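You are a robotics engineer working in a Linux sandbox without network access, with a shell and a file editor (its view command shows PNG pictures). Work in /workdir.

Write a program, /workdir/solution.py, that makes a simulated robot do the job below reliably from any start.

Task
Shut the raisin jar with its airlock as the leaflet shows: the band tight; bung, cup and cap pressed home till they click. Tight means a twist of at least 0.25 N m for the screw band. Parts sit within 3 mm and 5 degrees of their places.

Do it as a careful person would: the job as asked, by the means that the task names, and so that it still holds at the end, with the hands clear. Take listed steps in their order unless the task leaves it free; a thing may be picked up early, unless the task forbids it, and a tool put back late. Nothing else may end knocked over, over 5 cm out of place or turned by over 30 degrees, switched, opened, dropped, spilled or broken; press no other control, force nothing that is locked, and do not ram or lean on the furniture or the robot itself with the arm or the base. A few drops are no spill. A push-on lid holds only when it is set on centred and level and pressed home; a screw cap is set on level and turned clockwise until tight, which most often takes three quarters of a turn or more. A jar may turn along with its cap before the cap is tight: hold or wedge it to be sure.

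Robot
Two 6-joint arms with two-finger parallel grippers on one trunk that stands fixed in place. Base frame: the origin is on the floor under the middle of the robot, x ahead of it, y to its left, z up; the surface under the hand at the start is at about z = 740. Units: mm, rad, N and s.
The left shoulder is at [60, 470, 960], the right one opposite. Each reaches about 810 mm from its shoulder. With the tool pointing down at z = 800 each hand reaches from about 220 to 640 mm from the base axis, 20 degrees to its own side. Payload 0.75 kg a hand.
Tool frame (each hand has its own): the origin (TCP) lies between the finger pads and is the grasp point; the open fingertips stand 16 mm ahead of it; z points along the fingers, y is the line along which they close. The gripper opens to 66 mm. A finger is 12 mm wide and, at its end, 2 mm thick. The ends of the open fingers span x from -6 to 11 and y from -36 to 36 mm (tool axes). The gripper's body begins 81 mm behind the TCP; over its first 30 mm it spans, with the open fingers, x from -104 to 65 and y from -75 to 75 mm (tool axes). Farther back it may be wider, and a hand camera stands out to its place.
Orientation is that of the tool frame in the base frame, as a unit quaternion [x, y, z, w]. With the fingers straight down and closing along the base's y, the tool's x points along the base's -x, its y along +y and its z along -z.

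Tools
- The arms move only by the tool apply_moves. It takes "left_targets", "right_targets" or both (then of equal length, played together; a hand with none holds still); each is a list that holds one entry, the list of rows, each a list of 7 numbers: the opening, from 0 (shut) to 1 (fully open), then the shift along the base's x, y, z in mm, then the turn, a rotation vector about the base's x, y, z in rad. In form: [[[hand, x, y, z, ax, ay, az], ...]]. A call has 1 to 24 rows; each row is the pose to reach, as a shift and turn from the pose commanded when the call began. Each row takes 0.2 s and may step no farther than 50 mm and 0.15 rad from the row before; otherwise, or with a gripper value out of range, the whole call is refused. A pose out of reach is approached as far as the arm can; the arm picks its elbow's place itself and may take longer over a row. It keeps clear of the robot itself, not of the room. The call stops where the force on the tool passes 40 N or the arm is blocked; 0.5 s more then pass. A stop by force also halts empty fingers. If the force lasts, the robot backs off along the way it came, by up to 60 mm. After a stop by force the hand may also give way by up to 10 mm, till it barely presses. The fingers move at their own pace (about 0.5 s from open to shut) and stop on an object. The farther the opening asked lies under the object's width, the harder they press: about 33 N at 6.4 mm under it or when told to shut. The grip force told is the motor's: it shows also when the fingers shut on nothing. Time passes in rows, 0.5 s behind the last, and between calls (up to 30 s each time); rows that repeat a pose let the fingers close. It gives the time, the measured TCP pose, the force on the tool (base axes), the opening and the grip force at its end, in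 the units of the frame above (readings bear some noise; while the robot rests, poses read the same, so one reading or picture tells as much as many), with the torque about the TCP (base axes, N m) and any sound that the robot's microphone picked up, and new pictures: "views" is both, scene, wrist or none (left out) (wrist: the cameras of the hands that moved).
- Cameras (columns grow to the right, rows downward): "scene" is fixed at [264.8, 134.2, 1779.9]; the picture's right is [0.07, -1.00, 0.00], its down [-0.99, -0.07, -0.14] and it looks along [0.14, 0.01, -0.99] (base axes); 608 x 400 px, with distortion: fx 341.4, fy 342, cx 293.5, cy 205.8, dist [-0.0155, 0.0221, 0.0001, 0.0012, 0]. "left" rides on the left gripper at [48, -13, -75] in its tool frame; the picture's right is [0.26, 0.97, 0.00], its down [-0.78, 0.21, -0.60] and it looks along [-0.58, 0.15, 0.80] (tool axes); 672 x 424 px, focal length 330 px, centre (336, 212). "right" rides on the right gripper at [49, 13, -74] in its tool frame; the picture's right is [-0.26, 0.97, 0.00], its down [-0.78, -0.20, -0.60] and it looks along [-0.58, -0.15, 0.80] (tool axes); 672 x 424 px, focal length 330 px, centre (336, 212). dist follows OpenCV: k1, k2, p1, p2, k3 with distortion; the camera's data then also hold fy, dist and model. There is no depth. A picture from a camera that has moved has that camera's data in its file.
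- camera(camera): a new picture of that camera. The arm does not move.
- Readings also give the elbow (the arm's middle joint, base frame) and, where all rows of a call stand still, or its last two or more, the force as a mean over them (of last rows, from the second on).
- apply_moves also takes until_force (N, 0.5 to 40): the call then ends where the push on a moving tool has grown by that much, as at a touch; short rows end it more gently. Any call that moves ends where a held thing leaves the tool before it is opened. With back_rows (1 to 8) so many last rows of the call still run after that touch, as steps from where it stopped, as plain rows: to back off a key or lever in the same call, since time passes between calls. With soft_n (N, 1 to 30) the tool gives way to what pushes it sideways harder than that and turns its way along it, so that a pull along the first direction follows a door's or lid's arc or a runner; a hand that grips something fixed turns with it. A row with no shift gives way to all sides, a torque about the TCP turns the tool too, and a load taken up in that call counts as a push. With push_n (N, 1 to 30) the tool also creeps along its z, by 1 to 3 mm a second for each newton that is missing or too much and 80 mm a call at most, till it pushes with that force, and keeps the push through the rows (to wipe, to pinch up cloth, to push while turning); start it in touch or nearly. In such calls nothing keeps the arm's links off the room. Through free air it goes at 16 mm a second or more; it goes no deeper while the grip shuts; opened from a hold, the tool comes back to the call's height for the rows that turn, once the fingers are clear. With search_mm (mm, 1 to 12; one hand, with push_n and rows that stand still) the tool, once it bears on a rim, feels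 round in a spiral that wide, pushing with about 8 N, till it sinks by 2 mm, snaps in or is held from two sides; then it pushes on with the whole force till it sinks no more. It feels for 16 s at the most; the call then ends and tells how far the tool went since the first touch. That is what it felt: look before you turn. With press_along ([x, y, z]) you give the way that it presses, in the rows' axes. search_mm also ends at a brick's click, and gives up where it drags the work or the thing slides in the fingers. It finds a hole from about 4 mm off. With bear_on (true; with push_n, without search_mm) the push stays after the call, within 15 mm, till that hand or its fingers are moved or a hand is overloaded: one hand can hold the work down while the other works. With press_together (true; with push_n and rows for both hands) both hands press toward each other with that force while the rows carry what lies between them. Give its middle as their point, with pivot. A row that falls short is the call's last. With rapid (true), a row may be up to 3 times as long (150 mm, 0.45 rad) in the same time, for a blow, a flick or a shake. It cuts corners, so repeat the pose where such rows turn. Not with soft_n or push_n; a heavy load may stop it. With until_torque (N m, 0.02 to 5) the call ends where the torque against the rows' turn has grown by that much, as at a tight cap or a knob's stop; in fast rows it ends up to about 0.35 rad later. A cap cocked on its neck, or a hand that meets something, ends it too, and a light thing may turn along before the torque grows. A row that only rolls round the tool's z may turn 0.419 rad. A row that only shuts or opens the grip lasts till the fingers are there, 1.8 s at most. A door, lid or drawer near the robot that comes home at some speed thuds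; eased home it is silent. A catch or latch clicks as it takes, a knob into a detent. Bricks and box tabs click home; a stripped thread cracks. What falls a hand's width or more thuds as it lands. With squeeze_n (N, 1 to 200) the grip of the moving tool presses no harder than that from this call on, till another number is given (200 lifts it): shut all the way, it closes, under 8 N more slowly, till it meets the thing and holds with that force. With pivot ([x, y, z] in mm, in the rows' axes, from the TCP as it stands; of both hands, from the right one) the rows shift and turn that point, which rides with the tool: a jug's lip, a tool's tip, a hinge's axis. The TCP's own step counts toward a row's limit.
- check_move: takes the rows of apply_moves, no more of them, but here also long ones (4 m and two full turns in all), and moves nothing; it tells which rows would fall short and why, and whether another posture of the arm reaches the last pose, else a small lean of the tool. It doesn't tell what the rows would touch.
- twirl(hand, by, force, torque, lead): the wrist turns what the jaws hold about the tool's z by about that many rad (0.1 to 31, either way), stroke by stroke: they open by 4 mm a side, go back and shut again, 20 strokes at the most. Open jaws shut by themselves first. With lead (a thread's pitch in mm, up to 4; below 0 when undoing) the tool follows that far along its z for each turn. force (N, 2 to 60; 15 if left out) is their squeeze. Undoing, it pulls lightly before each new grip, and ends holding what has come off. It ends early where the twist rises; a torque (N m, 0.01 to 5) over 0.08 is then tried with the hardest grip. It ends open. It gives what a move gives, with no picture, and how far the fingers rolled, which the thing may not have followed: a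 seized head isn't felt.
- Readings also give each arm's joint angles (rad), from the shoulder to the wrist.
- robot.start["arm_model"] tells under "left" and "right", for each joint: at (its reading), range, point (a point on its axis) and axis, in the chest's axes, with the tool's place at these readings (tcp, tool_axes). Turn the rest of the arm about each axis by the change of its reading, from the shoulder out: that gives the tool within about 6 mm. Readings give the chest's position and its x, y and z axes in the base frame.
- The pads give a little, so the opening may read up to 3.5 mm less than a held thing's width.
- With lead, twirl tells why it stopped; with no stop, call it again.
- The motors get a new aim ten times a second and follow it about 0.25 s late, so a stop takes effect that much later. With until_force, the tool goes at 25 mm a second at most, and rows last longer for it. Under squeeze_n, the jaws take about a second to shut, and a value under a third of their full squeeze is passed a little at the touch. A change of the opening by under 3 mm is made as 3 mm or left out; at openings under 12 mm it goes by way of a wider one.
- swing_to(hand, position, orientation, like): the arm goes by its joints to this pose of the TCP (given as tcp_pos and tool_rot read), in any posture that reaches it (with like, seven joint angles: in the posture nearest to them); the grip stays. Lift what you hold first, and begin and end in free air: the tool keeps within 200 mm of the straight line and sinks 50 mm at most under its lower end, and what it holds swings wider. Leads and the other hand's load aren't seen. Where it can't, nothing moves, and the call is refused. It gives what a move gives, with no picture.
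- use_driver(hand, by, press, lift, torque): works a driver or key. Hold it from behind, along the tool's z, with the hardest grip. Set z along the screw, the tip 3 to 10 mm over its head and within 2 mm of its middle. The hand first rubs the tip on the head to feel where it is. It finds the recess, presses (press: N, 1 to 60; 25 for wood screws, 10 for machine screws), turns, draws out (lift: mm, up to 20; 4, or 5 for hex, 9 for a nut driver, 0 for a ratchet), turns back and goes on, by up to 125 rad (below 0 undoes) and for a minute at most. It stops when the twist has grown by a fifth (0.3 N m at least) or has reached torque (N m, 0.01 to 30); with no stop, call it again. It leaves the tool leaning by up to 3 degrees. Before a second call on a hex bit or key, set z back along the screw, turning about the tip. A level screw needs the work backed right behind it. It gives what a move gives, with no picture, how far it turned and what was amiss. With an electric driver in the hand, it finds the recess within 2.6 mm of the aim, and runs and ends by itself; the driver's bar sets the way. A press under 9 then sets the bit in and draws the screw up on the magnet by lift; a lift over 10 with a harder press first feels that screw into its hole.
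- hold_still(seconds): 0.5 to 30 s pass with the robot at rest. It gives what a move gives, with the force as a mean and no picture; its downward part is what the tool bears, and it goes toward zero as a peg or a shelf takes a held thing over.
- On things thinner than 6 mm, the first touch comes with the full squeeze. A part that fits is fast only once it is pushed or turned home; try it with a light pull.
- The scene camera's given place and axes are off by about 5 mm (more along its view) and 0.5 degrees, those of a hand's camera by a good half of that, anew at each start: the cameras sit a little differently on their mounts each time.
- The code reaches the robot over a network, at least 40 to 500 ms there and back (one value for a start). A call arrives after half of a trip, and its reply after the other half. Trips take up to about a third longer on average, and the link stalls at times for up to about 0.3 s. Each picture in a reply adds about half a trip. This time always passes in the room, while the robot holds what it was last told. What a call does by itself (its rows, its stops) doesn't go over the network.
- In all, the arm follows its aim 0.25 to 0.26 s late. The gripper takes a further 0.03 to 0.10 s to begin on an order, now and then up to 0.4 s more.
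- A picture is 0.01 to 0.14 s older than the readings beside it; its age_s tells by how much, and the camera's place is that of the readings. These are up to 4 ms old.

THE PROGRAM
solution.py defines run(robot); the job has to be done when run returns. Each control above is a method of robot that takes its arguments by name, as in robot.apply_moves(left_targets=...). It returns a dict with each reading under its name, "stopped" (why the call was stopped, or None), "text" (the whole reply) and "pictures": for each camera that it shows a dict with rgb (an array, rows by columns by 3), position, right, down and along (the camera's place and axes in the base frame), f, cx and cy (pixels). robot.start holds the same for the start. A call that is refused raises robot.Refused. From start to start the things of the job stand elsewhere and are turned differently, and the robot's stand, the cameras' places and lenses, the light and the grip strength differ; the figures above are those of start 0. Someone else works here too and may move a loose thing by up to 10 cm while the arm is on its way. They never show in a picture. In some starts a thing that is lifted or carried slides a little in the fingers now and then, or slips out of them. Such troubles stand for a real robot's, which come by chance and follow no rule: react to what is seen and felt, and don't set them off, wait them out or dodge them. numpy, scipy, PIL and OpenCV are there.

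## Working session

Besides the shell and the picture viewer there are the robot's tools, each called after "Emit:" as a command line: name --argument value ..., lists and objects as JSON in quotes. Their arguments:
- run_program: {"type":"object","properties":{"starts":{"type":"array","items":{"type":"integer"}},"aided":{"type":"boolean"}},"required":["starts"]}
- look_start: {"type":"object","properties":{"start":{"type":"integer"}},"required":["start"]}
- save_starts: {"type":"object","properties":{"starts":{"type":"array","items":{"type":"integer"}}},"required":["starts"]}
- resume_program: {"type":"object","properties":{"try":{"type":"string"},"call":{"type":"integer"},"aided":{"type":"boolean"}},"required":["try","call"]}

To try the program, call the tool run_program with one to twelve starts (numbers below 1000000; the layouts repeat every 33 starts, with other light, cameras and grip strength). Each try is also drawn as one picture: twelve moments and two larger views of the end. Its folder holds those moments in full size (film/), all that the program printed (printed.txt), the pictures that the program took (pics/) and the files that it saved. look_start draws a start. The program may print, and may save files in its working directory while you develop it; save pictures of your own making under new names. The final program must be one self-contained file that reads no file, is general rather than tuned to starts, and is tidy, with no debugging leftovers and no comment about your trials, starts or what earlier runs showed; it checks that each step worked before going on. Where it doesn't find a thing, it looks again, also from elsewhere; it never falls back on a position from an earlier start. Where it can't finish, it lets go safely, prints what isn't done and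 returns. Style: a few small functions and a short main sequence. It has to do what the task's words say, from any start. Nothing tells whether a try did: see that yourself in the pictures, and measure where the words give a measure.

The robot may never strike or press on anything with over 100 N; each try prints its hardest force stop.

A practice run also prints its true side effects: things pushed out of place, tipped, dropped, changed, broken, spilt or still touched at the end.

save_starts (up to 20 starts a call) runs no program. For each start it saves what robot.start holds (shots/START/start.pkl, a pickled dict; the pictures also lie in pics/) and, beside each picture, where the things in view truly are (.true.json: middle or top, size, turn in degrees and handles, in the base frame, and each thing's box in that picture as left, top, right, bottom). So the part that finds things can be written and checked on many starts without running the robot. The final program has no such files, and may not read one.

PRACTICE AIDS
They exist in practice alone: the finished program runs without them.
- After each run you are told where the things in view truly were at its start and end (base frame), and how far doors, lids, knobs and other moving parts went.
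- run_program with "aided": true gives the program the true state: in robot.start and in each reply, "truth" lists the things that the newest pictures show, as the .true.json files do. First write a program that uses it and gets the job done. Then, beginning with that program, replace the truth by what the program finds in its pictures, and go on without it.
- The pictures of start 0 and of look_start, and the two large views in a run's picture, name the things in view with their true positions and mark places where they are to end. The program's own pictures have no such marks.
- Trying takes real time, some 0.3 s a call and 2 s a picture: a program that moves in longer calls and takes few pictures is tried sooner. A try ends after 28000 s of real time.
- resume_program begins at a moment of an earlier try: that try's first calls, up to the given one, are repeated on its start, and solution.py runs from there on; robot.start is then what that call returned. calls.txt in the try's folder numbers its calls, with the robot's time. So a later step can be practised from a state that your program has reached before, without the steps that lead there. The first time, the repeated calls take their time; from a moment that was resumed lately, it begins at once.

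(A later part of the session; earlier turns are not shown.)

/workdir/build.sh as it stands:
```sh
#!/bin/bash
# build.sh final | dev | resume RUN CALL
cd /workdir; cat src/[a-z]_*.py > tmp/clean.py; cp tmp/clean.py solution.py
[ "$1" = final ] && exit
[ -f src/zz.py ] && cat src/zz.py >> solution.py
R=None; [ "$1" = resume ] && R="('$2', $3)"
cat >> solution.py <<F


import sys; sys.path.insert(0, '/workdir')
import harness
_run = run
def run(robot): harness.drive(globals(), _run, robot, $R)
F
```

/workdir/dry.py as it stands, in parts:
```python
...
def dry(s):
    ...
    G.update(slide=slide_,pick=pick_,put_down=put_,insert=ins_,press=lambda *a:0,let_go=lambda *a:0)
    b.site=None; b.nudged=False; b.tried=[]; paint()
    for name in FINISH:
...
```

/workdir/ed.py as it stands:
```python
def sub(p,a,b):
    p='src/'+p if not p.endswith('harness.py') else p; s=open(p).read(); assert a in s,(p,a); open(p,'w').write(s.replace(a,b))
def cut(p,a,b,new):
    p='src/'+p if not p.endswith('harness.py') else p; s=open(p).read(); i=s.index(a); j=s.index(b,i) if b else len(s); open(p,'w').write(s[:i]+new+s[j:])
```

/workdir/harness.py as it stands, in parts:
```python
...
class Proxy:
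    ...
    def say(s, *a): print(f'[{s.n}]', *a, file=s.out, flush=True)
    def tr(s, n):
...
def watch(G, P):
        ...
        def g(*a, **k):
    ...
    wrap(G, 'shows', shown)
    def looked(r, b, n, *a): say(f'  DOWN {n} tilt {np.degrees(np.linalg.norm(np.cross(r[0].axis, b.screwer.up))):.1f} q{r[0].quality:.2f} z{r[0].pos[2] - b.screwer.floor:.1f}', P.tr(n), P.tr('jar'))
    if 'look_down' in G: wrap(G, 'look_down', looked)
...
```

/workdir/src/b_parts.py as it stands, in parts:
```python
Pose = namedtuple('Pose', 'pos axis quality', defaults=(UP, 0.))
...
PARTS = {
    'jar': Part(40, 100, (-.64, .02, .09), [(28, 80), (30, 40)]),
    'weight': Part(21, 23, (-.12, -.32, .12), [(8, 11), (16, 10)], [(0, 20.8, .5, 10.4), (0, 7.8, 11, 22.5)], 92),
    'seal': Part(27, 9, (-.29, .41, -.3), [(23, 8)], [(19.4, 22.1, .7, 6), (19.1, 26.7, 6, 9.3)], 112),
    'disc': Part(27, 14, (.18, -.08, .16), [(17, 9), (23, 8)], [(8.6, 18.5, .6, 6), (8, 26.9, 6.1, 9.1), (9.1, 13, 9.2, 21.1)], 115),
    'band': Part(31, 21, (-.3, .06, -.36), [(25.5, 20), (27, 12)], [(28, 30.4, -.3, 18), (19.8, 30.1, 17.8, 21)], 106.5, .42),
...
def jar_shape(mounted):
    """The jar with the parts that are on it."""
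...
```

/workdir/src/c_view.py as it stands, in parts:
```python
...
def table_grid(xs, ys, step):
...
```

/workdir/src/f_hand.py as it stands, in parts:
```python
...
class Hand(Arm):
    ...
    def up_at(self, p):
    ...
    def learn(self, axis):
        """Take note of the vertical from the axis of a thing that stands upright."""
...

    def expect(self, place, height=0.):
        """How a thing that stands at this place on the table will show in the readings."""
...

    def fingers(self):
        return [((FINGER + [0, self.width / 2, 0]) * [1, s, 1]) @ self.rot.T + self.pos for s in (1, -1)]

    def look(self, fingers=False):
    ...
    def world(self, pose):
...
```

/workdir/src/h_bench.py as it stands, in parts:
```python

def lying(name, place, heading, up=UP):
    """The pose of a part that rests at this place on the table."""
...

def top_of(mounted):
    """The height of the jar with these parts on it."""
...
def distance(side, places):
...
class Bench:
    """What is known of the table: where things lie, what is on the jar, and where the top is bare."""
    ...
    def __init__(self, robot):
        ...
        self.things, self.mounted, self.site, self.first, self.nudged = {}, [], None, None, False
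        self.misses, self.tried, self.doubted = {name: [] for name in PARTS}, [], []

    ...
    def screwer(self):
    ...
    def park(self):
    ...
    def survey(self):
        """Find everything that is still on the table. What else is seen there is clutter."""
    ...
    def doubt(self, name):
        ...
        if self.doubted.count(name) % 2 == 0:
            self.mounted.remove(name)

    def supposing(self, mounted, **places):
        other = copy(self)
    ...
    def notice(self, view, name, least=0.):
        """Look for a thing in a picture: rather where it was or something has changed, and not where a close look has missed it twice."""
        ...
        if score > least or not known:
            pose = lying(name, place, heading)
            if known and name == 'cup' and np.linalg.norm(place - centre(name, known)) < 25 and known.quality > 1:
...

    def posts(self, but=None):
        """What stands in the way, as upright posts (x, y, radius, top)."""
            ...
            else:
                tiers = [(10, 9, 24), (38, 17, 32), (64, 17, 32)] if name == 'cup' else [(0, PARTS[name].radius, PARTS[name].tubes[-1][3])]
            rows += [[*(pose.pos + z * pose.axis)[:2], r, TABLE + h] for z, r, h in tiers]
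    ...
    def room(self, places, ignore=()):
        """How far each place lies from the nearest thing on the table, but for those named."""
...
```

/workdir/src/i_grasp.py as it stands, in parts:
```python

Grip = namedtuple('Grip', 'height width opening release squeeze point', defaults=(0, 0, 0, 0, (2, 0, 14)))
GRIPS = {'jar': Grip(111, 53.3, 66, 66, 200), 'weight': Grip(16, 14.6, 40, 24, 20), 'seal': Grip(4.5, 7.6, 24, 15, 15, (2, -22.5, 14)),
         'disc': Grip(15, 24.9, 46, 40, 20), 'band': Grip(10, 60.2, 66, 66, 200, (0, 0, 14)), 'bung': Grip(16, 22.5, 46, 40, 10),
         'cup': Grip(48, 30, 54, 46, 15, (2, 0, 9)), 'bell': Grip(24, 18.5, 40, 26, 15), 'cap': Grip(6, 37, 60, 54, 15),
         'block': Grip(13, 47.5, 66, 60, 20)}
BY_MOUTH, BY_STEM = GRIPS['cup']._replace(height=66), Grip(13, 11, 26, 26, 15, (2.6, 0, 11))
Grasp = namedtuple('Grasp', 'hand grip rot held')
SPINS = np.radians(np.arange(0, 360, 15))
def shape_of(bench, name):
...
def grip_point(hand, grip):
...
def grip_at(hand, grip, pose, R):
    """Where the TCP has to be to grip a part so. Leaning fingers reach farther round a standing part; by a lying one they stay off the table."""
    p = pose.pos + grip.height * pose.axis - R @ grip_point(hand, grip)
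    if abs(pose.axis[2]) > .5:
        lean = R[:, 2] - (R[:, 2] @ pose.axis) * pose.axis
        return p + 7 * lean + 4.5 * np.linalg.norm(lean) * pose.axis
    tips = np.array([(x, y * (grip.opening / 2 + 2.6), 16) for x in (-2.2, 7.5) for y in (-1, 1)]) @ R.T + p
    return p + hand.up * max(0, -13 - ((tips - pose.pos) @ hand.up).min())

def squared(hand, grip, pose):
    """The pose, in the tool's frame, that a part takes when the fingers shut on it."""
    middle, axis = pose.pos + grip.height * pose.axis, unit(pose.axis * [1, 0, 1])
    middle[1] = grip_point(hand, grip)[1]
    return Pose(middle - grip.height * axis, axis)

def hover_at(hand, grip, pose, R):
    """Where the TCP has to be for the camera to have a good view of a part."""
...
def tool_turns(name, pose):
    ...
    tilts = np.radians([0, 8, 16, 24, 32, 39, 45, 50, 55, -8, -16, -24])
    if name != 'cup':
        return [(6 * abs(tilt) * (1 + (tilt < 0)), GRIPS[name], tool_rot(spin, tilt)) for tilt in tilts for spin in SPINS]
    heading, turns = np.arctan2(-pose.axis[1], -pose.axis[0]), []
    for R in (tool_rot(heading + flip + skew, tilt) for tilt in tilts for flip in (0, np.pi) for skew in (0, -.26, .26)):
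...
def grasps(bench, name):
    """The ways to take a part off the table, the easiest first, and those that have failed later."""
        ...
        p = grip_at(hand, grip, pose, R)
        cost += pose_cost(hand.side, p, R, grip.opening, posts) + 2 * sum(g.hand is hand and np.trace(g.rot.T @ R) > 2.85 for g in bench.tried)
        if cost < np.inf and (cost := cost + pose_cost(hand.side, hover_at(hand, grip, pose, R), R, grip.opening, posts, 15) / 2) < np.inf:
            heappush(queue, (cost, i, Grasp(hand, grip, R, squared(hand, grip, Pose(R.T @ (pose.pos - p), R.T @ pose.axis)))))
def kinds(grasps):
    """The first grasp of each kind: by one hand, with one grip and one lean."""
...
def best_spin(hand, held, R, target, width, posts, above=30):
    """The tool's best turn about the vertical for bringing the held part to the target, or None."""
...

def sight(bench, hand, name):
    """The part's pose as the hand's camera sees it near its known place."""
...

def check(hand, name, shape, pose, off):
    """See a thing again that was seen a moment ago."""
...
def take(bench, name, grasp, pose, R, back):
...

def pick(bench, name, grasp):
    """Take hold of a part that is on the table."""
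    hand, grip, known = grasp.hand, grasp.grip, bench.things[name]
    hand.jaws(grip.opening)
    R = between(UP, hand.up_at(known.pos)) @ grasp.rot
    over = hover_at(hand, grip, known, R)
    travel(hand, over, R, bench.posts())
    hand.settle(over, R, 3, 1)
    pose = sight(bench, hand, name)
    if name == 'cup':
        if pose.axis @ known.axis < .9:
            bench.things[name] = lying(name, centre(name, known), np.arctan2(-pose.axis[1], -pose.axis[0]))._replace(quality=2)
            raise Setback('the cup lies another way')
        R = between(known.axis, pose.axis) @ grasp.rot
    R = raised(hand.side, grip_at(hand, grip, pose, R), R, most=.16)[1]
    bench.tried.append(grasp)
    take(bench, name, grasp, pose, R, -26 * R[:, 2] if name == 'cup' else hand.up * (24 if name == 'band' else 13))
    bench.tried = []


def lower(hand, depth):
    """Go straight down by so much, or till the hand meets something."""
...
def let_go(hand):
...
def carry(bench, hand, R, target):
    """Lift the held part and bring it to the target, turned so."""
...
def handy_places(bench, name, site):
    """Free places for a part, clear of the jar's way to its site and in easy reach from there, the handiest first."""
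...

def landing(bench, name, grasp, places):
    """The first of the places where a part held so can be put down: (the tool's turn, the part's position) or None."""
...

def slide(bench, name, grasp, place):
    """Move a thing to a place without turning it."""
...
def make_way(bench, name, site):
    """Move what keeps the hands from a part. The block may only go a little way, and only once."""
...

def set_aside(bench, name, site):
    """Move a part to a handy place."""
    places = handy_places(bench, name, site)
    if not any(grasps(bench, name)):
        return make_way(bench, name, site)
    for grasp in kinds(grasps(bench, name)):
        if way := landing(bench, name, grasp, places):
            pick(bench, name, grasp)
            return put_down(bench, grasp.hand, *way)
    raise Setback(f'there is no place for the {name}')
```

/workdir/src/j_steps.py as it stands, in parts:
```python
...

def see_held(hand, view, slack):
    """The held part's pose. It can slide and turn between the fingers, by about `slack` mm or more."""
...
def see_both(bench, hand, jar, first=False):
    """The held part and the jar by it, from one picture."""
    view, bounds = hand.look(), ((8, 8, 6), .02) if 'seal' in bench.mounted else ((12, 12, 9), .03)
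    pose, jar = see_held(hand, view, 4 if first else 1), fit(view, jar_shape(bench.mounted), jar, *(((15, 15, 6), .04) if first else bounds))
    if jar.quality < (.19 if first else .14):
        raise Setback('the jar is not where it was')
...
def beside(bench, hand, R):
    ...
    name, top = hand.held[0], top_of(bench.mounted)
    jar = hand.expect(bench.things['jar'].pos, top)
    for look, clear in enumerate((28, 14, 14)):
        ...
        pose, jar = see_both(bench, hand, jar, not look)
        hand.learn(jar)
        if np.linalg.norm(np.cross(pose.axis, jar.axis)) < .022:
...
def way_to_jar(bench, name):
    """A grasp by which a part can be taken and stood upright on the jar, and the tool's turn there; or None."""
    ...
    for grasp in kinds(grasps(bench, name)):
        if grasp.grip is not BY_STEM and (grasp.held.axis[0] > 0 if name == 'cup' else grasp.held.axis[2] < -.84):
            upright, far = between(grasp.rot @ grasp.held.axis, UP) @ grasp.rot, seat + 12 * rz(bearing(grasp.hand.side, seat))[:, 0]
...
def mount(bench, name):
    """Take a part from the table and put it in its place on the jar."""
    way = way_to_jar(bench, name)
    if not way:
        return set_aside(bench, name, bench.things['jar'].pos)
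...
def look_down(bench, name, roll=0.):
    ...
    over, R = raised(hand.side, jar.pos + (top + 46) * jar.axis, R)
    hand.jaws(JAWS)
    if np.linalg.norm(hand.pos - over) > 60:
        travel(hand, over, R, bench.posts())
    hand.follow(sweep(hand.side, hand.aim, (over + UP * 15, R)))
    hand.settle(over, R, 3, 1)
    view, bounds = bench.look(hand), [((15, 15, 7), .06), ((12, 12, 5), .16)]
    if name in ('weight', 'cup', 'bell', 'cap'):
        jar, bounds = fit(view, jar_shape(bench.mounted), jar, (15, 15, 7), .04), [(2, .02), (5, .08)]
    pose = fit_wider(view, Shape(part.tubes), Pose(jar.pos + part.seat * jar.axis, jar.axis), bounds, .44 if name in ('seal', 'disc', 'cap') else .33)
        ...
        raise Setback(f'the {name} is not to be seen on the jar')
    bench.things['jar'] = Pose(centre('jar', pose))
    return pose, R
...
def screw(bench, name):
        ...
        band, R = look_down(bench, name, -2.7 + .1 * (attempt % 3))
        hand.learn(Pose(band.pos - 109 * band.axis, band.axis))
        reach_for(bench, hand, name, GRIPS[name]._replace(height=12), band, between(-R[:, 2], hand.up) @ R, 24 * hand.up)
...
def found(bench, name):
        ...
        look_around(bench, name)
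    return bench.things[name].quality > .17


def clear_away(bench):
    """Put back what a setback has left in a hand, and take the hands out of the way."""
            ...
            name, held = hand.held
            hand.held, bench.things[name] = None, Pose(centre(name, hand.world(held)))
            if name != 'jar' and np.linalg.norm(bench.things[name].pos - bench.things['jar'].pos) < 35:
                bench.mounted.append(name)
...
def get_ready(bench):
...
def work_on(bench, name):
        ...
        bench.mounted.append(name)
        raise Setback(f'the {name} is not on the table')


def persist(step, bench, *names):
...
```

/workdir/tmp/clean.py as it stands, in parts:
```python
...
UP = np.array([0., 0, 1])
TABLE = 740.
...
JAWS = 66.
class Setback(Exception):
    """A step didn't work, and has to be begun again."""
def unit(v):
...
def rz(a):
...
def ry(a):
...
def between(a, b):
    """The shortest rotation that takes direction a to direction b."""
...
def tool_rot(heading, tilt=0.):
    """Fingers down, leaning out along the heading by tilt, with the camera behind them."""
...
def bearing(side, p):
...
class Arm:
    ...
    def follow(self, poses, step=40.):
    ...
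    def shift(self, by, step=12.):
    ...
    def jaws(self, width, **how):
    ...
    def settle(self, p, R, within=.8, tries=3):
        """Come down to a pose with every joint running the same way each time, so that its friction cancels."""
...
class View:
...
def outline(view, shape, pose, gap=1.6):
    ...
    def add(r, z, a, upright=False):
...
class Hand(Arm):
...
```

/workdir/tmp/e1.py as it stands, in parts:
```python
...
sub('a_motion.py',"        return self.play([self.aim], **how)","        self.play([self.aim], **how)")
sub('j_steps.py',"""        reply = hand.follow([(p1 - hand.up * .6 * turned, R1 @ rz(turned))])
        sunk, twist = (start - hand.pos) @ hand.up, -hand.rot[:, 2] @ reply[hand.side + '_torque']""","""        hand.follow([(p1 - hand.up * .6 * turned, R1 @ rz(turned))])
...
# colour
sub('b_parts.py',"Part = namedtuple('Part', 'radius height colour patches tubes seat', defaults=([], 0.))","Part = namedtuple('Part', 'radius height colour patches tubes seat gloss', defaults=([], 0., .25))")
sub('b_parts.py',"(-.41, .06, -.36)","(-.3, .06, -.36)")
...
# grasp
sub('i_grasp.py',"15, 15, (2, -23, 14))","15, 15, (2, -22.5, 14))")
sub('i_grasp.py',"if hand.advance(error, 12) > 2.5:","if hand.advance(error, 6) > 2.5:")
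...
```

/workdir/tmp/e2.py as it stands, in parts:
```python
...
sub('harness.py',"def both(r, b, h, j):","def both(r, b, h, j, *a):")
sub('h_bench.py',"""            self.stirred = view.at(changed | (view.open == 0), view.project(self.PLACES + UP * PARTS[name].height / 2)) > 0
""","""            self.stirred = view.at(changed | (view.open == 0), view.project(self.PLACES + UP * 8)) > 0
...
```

```bash
cd /workdir && python - <<'E'
from ed import *
cut('f_hand.py',"    def expect(self","    def fingers",'''    def expect(self, pose, along):
        """How a thing on the table will show in the readings, when the hand is by the point so far along its axis."""
        axis = between(UP, self.up_at(pose.pos)) @ pose.axis
        return Pose(pose.pos + self.offset + along * (pose.axis - axis), axis)

''')
sub('b_parts.py','''GLASS = ''','''RESTS = dict(weight=(0, 138, 180), seal=(0, 180), disc=(0, 140, 180), band=(0, 90, 180), bung=(0, 70, 180), cup=(90,),
             bell=(0, 90, 180), cap=(0, 90, 180), jar=(0,), block=(0,))
GLASS = ''')
cut('h_bench.py',"def lying(","def top_of",'''def middle(name):
    """How far along its axis a thing's middle lies."""
    return dict(cup=52, jar=100).get(name, PARTS[name].height / 2)


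def centre(name, pose):
    return np.r_[(pose.pos + middle(name) * pose.axis)[:2], TABLE]


def tilt_of(axis):
    return np.arctan2(np.hypot(*axis[:2]), axis[2])


def heading_of(axis):
    return np.arctan2(axis[1], axis[0])


def touching(name, place, tilt, heading):
    """The pose of a part that touches the table, its middle over this place."""
    axis = rz(heading) @ ry(tilt) @ UP
    low = min([0] + [z * np.cos(tilt) - r * np.sin(tilt) for _, r, *ends in PARTS[name].tubes for z in ends])
    return Pose(place - middle(name) * axis * [1, 1, 0] - low * UP, axis)


def resting(name, place, axis):
    """The pose in which a part comes to rest that is let go with its axis so."""
    return touching(name, place, min(np.radians(RESTS[name]), key=lambda tilt: abs(tilt - tilt_of(axis))), heading_of(axis))


def fallen(name, pose):
    return name != 'cup' and pose.axis[2] < .9


''')
cut('h_bench.py',"            pose = lying(name, place, heading)","    def posts",'''            axis = -rz(heading)[:, 0] if name == 'cup' else UP
            if known and known.quality > 1 and np.linalg.norm(place - centre(name, known)) < 25:
                axis, score = known.axis, 2
            self.things[name] = resting(name, place, axis)._replace(quality=score)

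''')
sub('h_bench.py',"else [(0, PARTS[name].radius, PARTS[name].tubes[-1][3])]","else [(middle(name), PARTS[name].radius, PARTS[name].tubes[-1][3])]")
sub('h_bench.py',"self.misses, self.tried, self.doubted = {name: [] for name in PARTS}, [], []","self.misses, self.tried, self.doubted, self.upset = {name: [] for name in PARTS}, [], [], set()")
sub('h_bench.py',"            self.mounted.remove(name)\n","            self.mounted.remove(name)\n            self.upset.add(name)\n")

sub('i_grasp.py',"""Grip = namedtuple('Grip', 'height width opening release squeeze point', defaults=(0, 0, 0, 0, (2, 0, 14)))""","""Grip = namedtuple('Grip', 'height width opening release squeeze point floor', defaults=(0, 0, 0, 0, (2, 0, 14), None))""")
sub('i_grasp.py',"Grip(48, 30, 54, 46, 15, (2, 0, 9))","Grip(48, 30, 54, 46, 15, (2, 0, 9), -16)")
sub('i_grasp.py',"Grip(13, 11, 26, 26, 15, (2.6, 0, 11))","Grip(13, 11, 26, 26, 15, (2.6, 0, 11), -16)")
sub('i_grasp.py',"    if abs(pose.axis[2]) > .5:\n","    if grip.floor is None:\n")
sub('i_grasp.py',"max(0, -13 - ((tips","max(0, grip.floor + 3 - ((tips")
sub('i_grasp.py',"""    middle, axis = pose.pos + grip.height * pose.axis, unit(pose.axis * [1, 0, 1])
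    middle[1] = grip_point(hand, grip)[1]
    return Pose(middle - grip.height * axis, axis)""","""    gripped, axis = pose.pos + grip.height * pose.axis, unit(pose.axis * [1, 0, 1])
    gripped[1] = grip_point(hand, grip)[1]
    return Pose(gripped - grip.height * axis, axis)""")
sub('i_grasp.py',"""    if name != 'cup':
        return [(6 * abs(tilt)""","""    if fallen(name, pose):
        _, radius, low, high = max(PARTS[name].tubes, key=lambda tube: tube[1])
        grip = Grip((low + high) / 2, 2 * radius - .8, *[min(2 * radius + 18, JAWS)] * 2, 20, (2.6, 0, 11)) if name != 'seal' else GRIPS[name]
        spins = SPINS if pose.axis[2] < -.95 else heading_of(pose.axis) + np.array([0, np.pi])
        return [(abs(tilt), grip._replace(floor=TABLE - pose.pos[2]), tool_rot(spin, tilt)) for tilt in (*tilts, -.55, -.68) for spin in spins]
    if name != 'cup':
        return [(6 * abs(tilt)""")
sub('i_grasp.py',"heading, turns = np.arctan2(-pose.axis[1], -pose.axis[0]), []","heading, turns = heading_of(pose.axis), []")
sub('i_grasp.py',"""+ 2 * sum(g.hand is hand and np.trace(g.rot.T @ R) > 2.85 for g in bench.tried)""","""
        cost += sum((g.grip == grip) + 2.5 * (np.trace(g.rot.T @ R) > 2.85) for g in bench.tried if g.hand is hand)""")
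sub('i_grasp.py',"grip.opening, posts) \n","grip.opening, posts)\n")
cut('i_grasp.py',"def sight(","def check(",'''def may_lie(bench, name):
    """The poses in which a part may lie at its known place."""
    known = bench.things[name]
    ways = [(tilt_of(known.axis), heading_of(known.axis))]
    if name == 'cup':
        ways = [(ways[0][0], ways[0][1] + flip + off) for flip in (0, np.pi) for off in (-.2, 0, .2)]
    elif name in bench.upset:
        ways += [(np.radians(tilt), heading) for tilt in RESTS[name] for heading in (SPINS if tilt % 180 else [0])]
    return [touching(name, centre(name, known), *way) for way in ways]


def sight(bench, hand, name):
    """The part's pose as the hand's camera sees it near its known place."""
    view, known, shape, wide = hand.look(), bench.things[name], shape_of(bench, name), name != 'cup' and PARTS[name].radius > 19
    for off in (13, 13, 6), (22, 22, 11):
        poses = [fit(view, shape, hand.expect(guess, middle(name)), off, [.055 if wide else .03] * 2 + [.06]) for guess in may_lie(bench, name)]
        pose = max(poses, key=lambda pose: pose.quality * len(outline(view, shape, pose)[0]))
        if pose.quality > .3:
            break
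    if pose.quality < .22:
        bench.misses[name].append(centre(name, known))
        bench.upset.add(name)
        raise Setback(f'the {name} is not where it seemed to be')
    if pose.axis @ known.axis < .9:
        bench.things[name] = resting(name, centre(name, known), pose.axis)._replace(quality=2)
        raise Setback(f'the {name} lies another way')
    hand.offset += .7 * (pose.pos + middle(name) * (pose.axis - known.axis) - known.pos - hand.offset)
    if wide and not fallen(name, pose):
        hand.learn(pose.axis)
    return pose


''')
cut('i_grasp.py',"def pick(","def lower(",'''def pick(bench, name, grasp):
    """Take hold of a part that is on the table."""
    hand, grip, known = grasp.hand, grasp.grip, bench.things[name]
    hand.jaws(grip.opening)
    expected, R = hand.expect(known, middle(name)), between(UP, hand.up_at(known.pos)) @ grasp.rot
    over, R = raised(hand.side, hover_at(hand, grip, expected, R), R, most=.16)
    travel(hand, over, R, bench.posts())
    hand.settle(over, R, 3, 1)
    pose = sight(bench, hand, name)
    R = between(UP, hand.up) @ grasp.rot
    if grip.floor is not None:
        R = between(between(UP, hand.up) @ known.axis, pose.axis) @ R
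    R = raised(hand.side, grip_at(hand, grip, pose, R), R, most=.16)[1]
    bench.tried.append(grasp)
    take(bench, name, grasp, pose, R, hand.up * (24 if name == 'band' else 13) if grip.floor is None else -26 * R[:, 2])


''')
cut('i_grasp.py',"def landing(","def slide(",'''def landing(bench, name, grasp, places, tilt):
    """The first of the places where a part held so can be put down with this tilt: (the tool's turn, the part's position) or None."""
    lean = np.arctan2(grasp.held.axis[0], -grasp.held.axis[2])
    lean, posts = np.copysign(tilt, lean) - lean, bench.posts(name)
    held = Pose(grasp.held.pos + middle(name) * grasp.held.axis)
    for place in places[distance(grasp.hand.side, places) < 580 + 200 * abs(np.sin(lean))][:40 * (-.75 < lean < 1)]:
        pose = touching(name, place, tilt, 0)
        place = pose.pos + middle(name) * pose.axis
        R = best_spin(grasp.hand, held, tool_rot(0, lean), place, grasp.grip.release, posts)
        if R is not None:
            return R, place - middle(name) * R @ grasp.held.axis


def put_down(bench, hand, R, target):
    """Set the held part on the table, with the tool turned so."""
    name, held = hand.held
    pose = Pose(target, R @ held.axis)
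    bench.things[name] = resting(name, centre(name, pose), pose.axis)._replace(quality=2)
    carry(bench, hand, between(UP, hand.up_at(target)) @ R, hand.expect(pose, middle(name)).pos + 25 * hand.up_at(target))
    lower(hand, 50)
    let_go(hand)


''')
cut('i_grasp.py',"def set_aside(",None,'''def set_aside(bench, name, site):
    """Move a part to a handy place. One that has fallen over is turned upright, or as far that way as can be in one go."""
    places, holds, tilts = handy_places(bench, name, site), grasps(bench, name), [tilt_of(bench.things[name].axis)]
    if not any(grasps(bench, name)):
        return make_way(bench, name, site)
    if fallen(name, bench.things[name]):
        tilts = [tilt for tilt in (0, .25, .5, .8, 1.05, 1.3, 1.57) if tilt < tilts[0] - .8] + tilts
        holds = sorted(holds, key=lambda grasp: grasp.held.axis[0] < 0)
    for tilt in tilts:
        for grasp in kinds(holds):
            if way := landing(bench, name, grasp, places, tilt):
                pick(bench, name, grasp)
                return put_down(bench, grasp.hand, *way)
    raise Setback(f'there is no place for the {name}')
''')

sub('j_steps.py',"""    view, bounds = hand.look(), ((8, 8, 6), .02) if 'seal' in bench.mounted else ((12, 12, 9), .03)
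    pose, jar = see_held(hand, view, 4 if first else 1), fit(view, jar_shape(bench.mounted), jar, *(((15, 15, 6), .04) if first else bounds))
""","""    view, bounds = hand.look(), [((8, 8, 6), .02) if 'seal' in bench.mounted else ((12, 12, 9), .03)]
    pose, jar = see_held(hand, view, 4 if first else 1), fit_wider(view, jar_shape(bench.mounted), jar, AT_FIRST if first else bounds, .3)
""")
sub('j_steps.py',"def see_held(","AT_FIRST = [((14, 14, 7), .04), ((22, 22, 14), .05)]\n\n\ndef see_held(")
sub('j_steps.py',"hand.expect(bench.things['jar'].pos, top)","hand.expect(bench.things['jar'], top)")
sub('j_steps.py',"hand.learn(jar)","hand.learn(jar.axis)")
sub('j_steps.py',"hand.learn(Pose(band.pos - 109 * band.axis, band.axis))","hand.learn(band.axis)")
sub('j_steps.py',"""(grasp.held.axis[0] > 0 if name == 'cup' else grasp.held.axis[2] < -.84):""","""grasp.held.axis[0] > dict(cup=0, bell=-.3, cap=-.3).get(name, -.55):""")
sub('j_steps.py',"    way = way_to_jar(bench, name)\n","    way = not fallen(name, bench.things[name]) and way_to_jar(bench, name)\n")
sub('j_steps.py',"[((15, 15, 7), .06), ((12, 12, 5), .16)]","[((14, 14, 7), .06), ((12, 12, 5), .16), ((22, 22, 10), .05)]")
sub('j_steps.py',"fit(view, jar_shape(bench.mounted), jar, (15, 15, 7), .04), [(2","fit_wider(view, jar_shape(bench.mounted), jar, AT_FIRST, .3), [(2")
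sub('j_steps.py',"Pose(centre('jar', pose))","Pose(centre(name, pose) - hand.offset * [1, 1, 0])")
sub('j_steps.py',"""            hand.jaws(JAWS)
            bench.notice(bench.look(hand), name, bench.things[name].quality)
""","""            for width in 0, JAWS:
                hand.jaws(width)
                bench.notice(bench.look(hand), name, bench.things[name].quality)
""")
sub('j_steps.py',".quality > .17\n",".quality > .17 / (1 + bench.doubted.count(name))\n")
sub('j_steps.py',"""            hand.held, bench.things[name] = None, Pose(centre(name, hand.world(held)))
""","""            hand.held, bench.things[name] = None, resting(name, centre(name, hand.world(held)) - hand.offset * [1, 1, 0], UP)
            bench.upset.add(name)
""")
sub('j_steps.py',"np.linalg.norm(bench.things[name].pos - bench.things['jar'].pos) < 35","np.linalg.norm(centre(name, bench.things[name]) - bench.things['jar'].pos) < 35")
sub('j_steps.py',"""        raise Setback(f'the {name} is not on the table')
""","""        raise Setback(f'the {name} is not on the table')
    bench.tried = []
""")
sub('harness.py',"z{r[0].pos[2] - b.screwer.floor:.1f}","z{r[0].pos[2] - 740 - b.screwer.offset[2]:.1f}")
E
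sed -i 's/b.things\[n\]=lying(n,c-14\*rz(h)\[:,0\]\*(n==.cup.),h)/b.things[n]=resting(n,c-14*rz(h)[:,0]*(n=="cup"),-rz(h)[:,0] if n=="cup" else UP)/; s/b.site=None; b.nudged/b.upset=set(); b.site=None; b.nudged/' dry.py; ./build.sh dev; grep -n "lying(" src/*.py; bash dry.sh
```

```text
0 w:l0! jar:l8! cup:l50/h66s-15>40 3s
1 jar:l16! cup:r12/h48r9! cup:l0/h48>90 bell:r0! 3s
2 jar:l0! cup:l42/h13r-17! cup:l0/h48>90 bell:r24 cap:r24 2s
3 w:l24 cup:r0/h48>90 cap:l32! 2s
4 jar:l32! disc:l24 cup:l26/h48r-25>90 cap:r0! 5s
5 jar:r24! w:l24 seal:r24 disc:l24 band:r24 bung:l32 cup:r19/h48r-17>82 bell:r0! 3s
6 disc:l32 band:r0! cup:r33/h48r24s15>74 2s
7 jar:l0! seal:l39! band:r8! bung:l24 cup:l0/h48>90 3s
8 disc:l8! jar:l24! w:l39! band:r24 bung:r24 cup:l18/h48r-9>106 bell:r0! cap:l24 3s
9 cup:l8/h48>82 1s
10 bung:r24 cup:r0/h48>90 bell:l8! cap:r39! 1s
11 bung:l0! jar:l16! disc:l39! cup:r8/h48>98 cap:r24 3s
12 jar:l8! w:l24 band:r24 bung:r24 cup:r0/h48>90 bell:r16! cap:r0! 3s
13 jar:l0! cup:r39/h48>51 3s
14 jar:l8! seal:l24 cup:r18/h48r-9>106 cap:r39! 3s
15 bung:r16! jar:r0! disc:l39! cup:r45/h66r-24s-15>58 7s
16 band:r8! jar:r24! cup:l0/h48>90 4s
17 jar:l0! w:r0! seal:l32 cup:r0/h48>90 bell:r0! cap:l24 2s
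18 disc:r39! band:l24 cup:r0/h48s-15>90 2s
19 disc:l32 cup:r45/h48>45 bell:l24! cap:r24 1s
20 cup:r0/h48>90 bell:r24 cap:r24 1s
21 disc:l16! cup:r0/h48>90 1s
22 jar:r16! w:l24! disc:r24 bung:l32! cup:r8/h48s15>98 2s
23 jar:r16! seal:r32 disc:l39! cup:r9/h48r-8s15>90 2s
24 jar:l24! disc:l24 cup:r0/h48>90 cap:r0! 2s
25 jar:r0! band:l24 cup:r23/h48r-17>106 2s
26 jar:l0! band:l32 cup:l48/h13r39! cup:l0/h48>90 bell:r32! 3s
27 seal:l0! jar:l16! band:r0! cup:l9/h48r-9>90 cap:r0! 3s
28 jar:r8! w:r32 disc:l32 bung:r32 cup:r12/h48r-9>98 bell:l45! 2s
29 band:r0! cup:l23/h48r17! jar:r32! cup:l24/h48>66 bell:l24 3s
30 jar:r0! w:l24 seal:l24 disc:r32 bung:r32 cup:r0/h48>90 2s
31 jar:l0! w:l24 seal:l32 band:l24 block:r32! cup:r52/h13r-45! cup:l0/h48>90 bell:r0! 24s
32 jar:l0! disc:l24 cup:l9/h48r9>90 bell:l24 cap:r0! 3s
```

```bash
cd /workdir && python - <<'E'
from ed import *
sub('i_grasp.py',"""    bench.things[name] = resting(name, centre(name, pose), pose.axis)._replace(quality=2)
    carry(bench, hand, between(UP, hand.up_at(target)) @ R, hand.expect(pose, middle(name)).pos + 25 * hand.up_at(target))
    lower(hand, 50)
""","""    carry(bench, hand, between(UP, hand.up_at(target)) @ R, hand.expect(pose, middle(name)).pos + 25 * hand.up_at(target))
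    lower(hand, 50)
    bench.things[name] = resting(name, centre(name, pose), pose.axis)._replace(quality=2)
""")
E
cat > src/zz.py <<'E'


def run(robot):
    import os
    start = int(os.getcwd().split('start')[-1]); rng = np.random.default_rng(start)
    bench = Bench(robot); get_ready(bench)
    for name in ('bell', 'cap', 'bung', 'weight', 'disc', 'band', 'seal'):
        try:
            clear_away(bench); bench.survey()
            natural = start % 3 == 0
            gs = list(kinds(grasps(bench, name)))
            if not gs: continue
            g = gs[0] if natural else min(gs, key=lambda g: abs(g.held.axis[0] + .65))
            places = table_grid((330, 520), (-260, 260), 15); places = places[distance(g.hand.side, places) < (540 if natural else 700)]
            places = places[distance(g.hand.side, places) > 470]
            place = places[bench.room(places, [name]).argmax()]
            pick(bench, name, g); hand = g.hand
            R = tool_rot(bearing(hand.side, place), 0) if natural else tool_rot(bearing(hand.side, place), 1.35)
            carry(bench, hand, R, place + UP * (rng.uniform(60, 170) if natural else 125))
            if not natural:
                hand.follow([(hand.aim[0], R @ rz(a)) for a in (1, 2, 2.75)])
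            hand.jaws(66); hand.held = None; robot.hold_still(seconds=2)
            hand.shift(UP * 50)
            bench.things[name] = Pose(place); bench.upset.add(name)
            clear_away(bench); bench.survey()
            t = robot.T[harness.NAME[name]]
            robot.say('DROPPED', name, 'natural' if natural else 'tilted', robot.tr(name), 'moved', np.linalg.norm(place[:2] - t['centre'][:2]).round(), f'score {bench.things[name].quality:.2f}', 'off', np.linalg.norm(bench.things[name].pos[:2] - t['centre'][:2]).round())
            for g in list(kinds(grasps(bench, name)))[:7:6]:
                hand = g.hand; hand.jaws(g.grip.opening); over = hover_at(hand, g.grip, hand.expect(bench.things[name], 5), g.rot)
                travel(hand, over, g.rot, bench.posts()); hand.settle(over, g.rot, 3, 1)
                view = hand.look(); fit(view, shape_of(bench, name), hand.expect(bench.things[name], 5), (13, 13, 6), .05)
                robot.say('LOOKED', name, hand.side, hand.offset, hand.up.round(3).tolist())
                bench.park()
        except (Setback, robot.Refused) as why:
            pass
E
./build.sh dev
```

```text
(no output)
```

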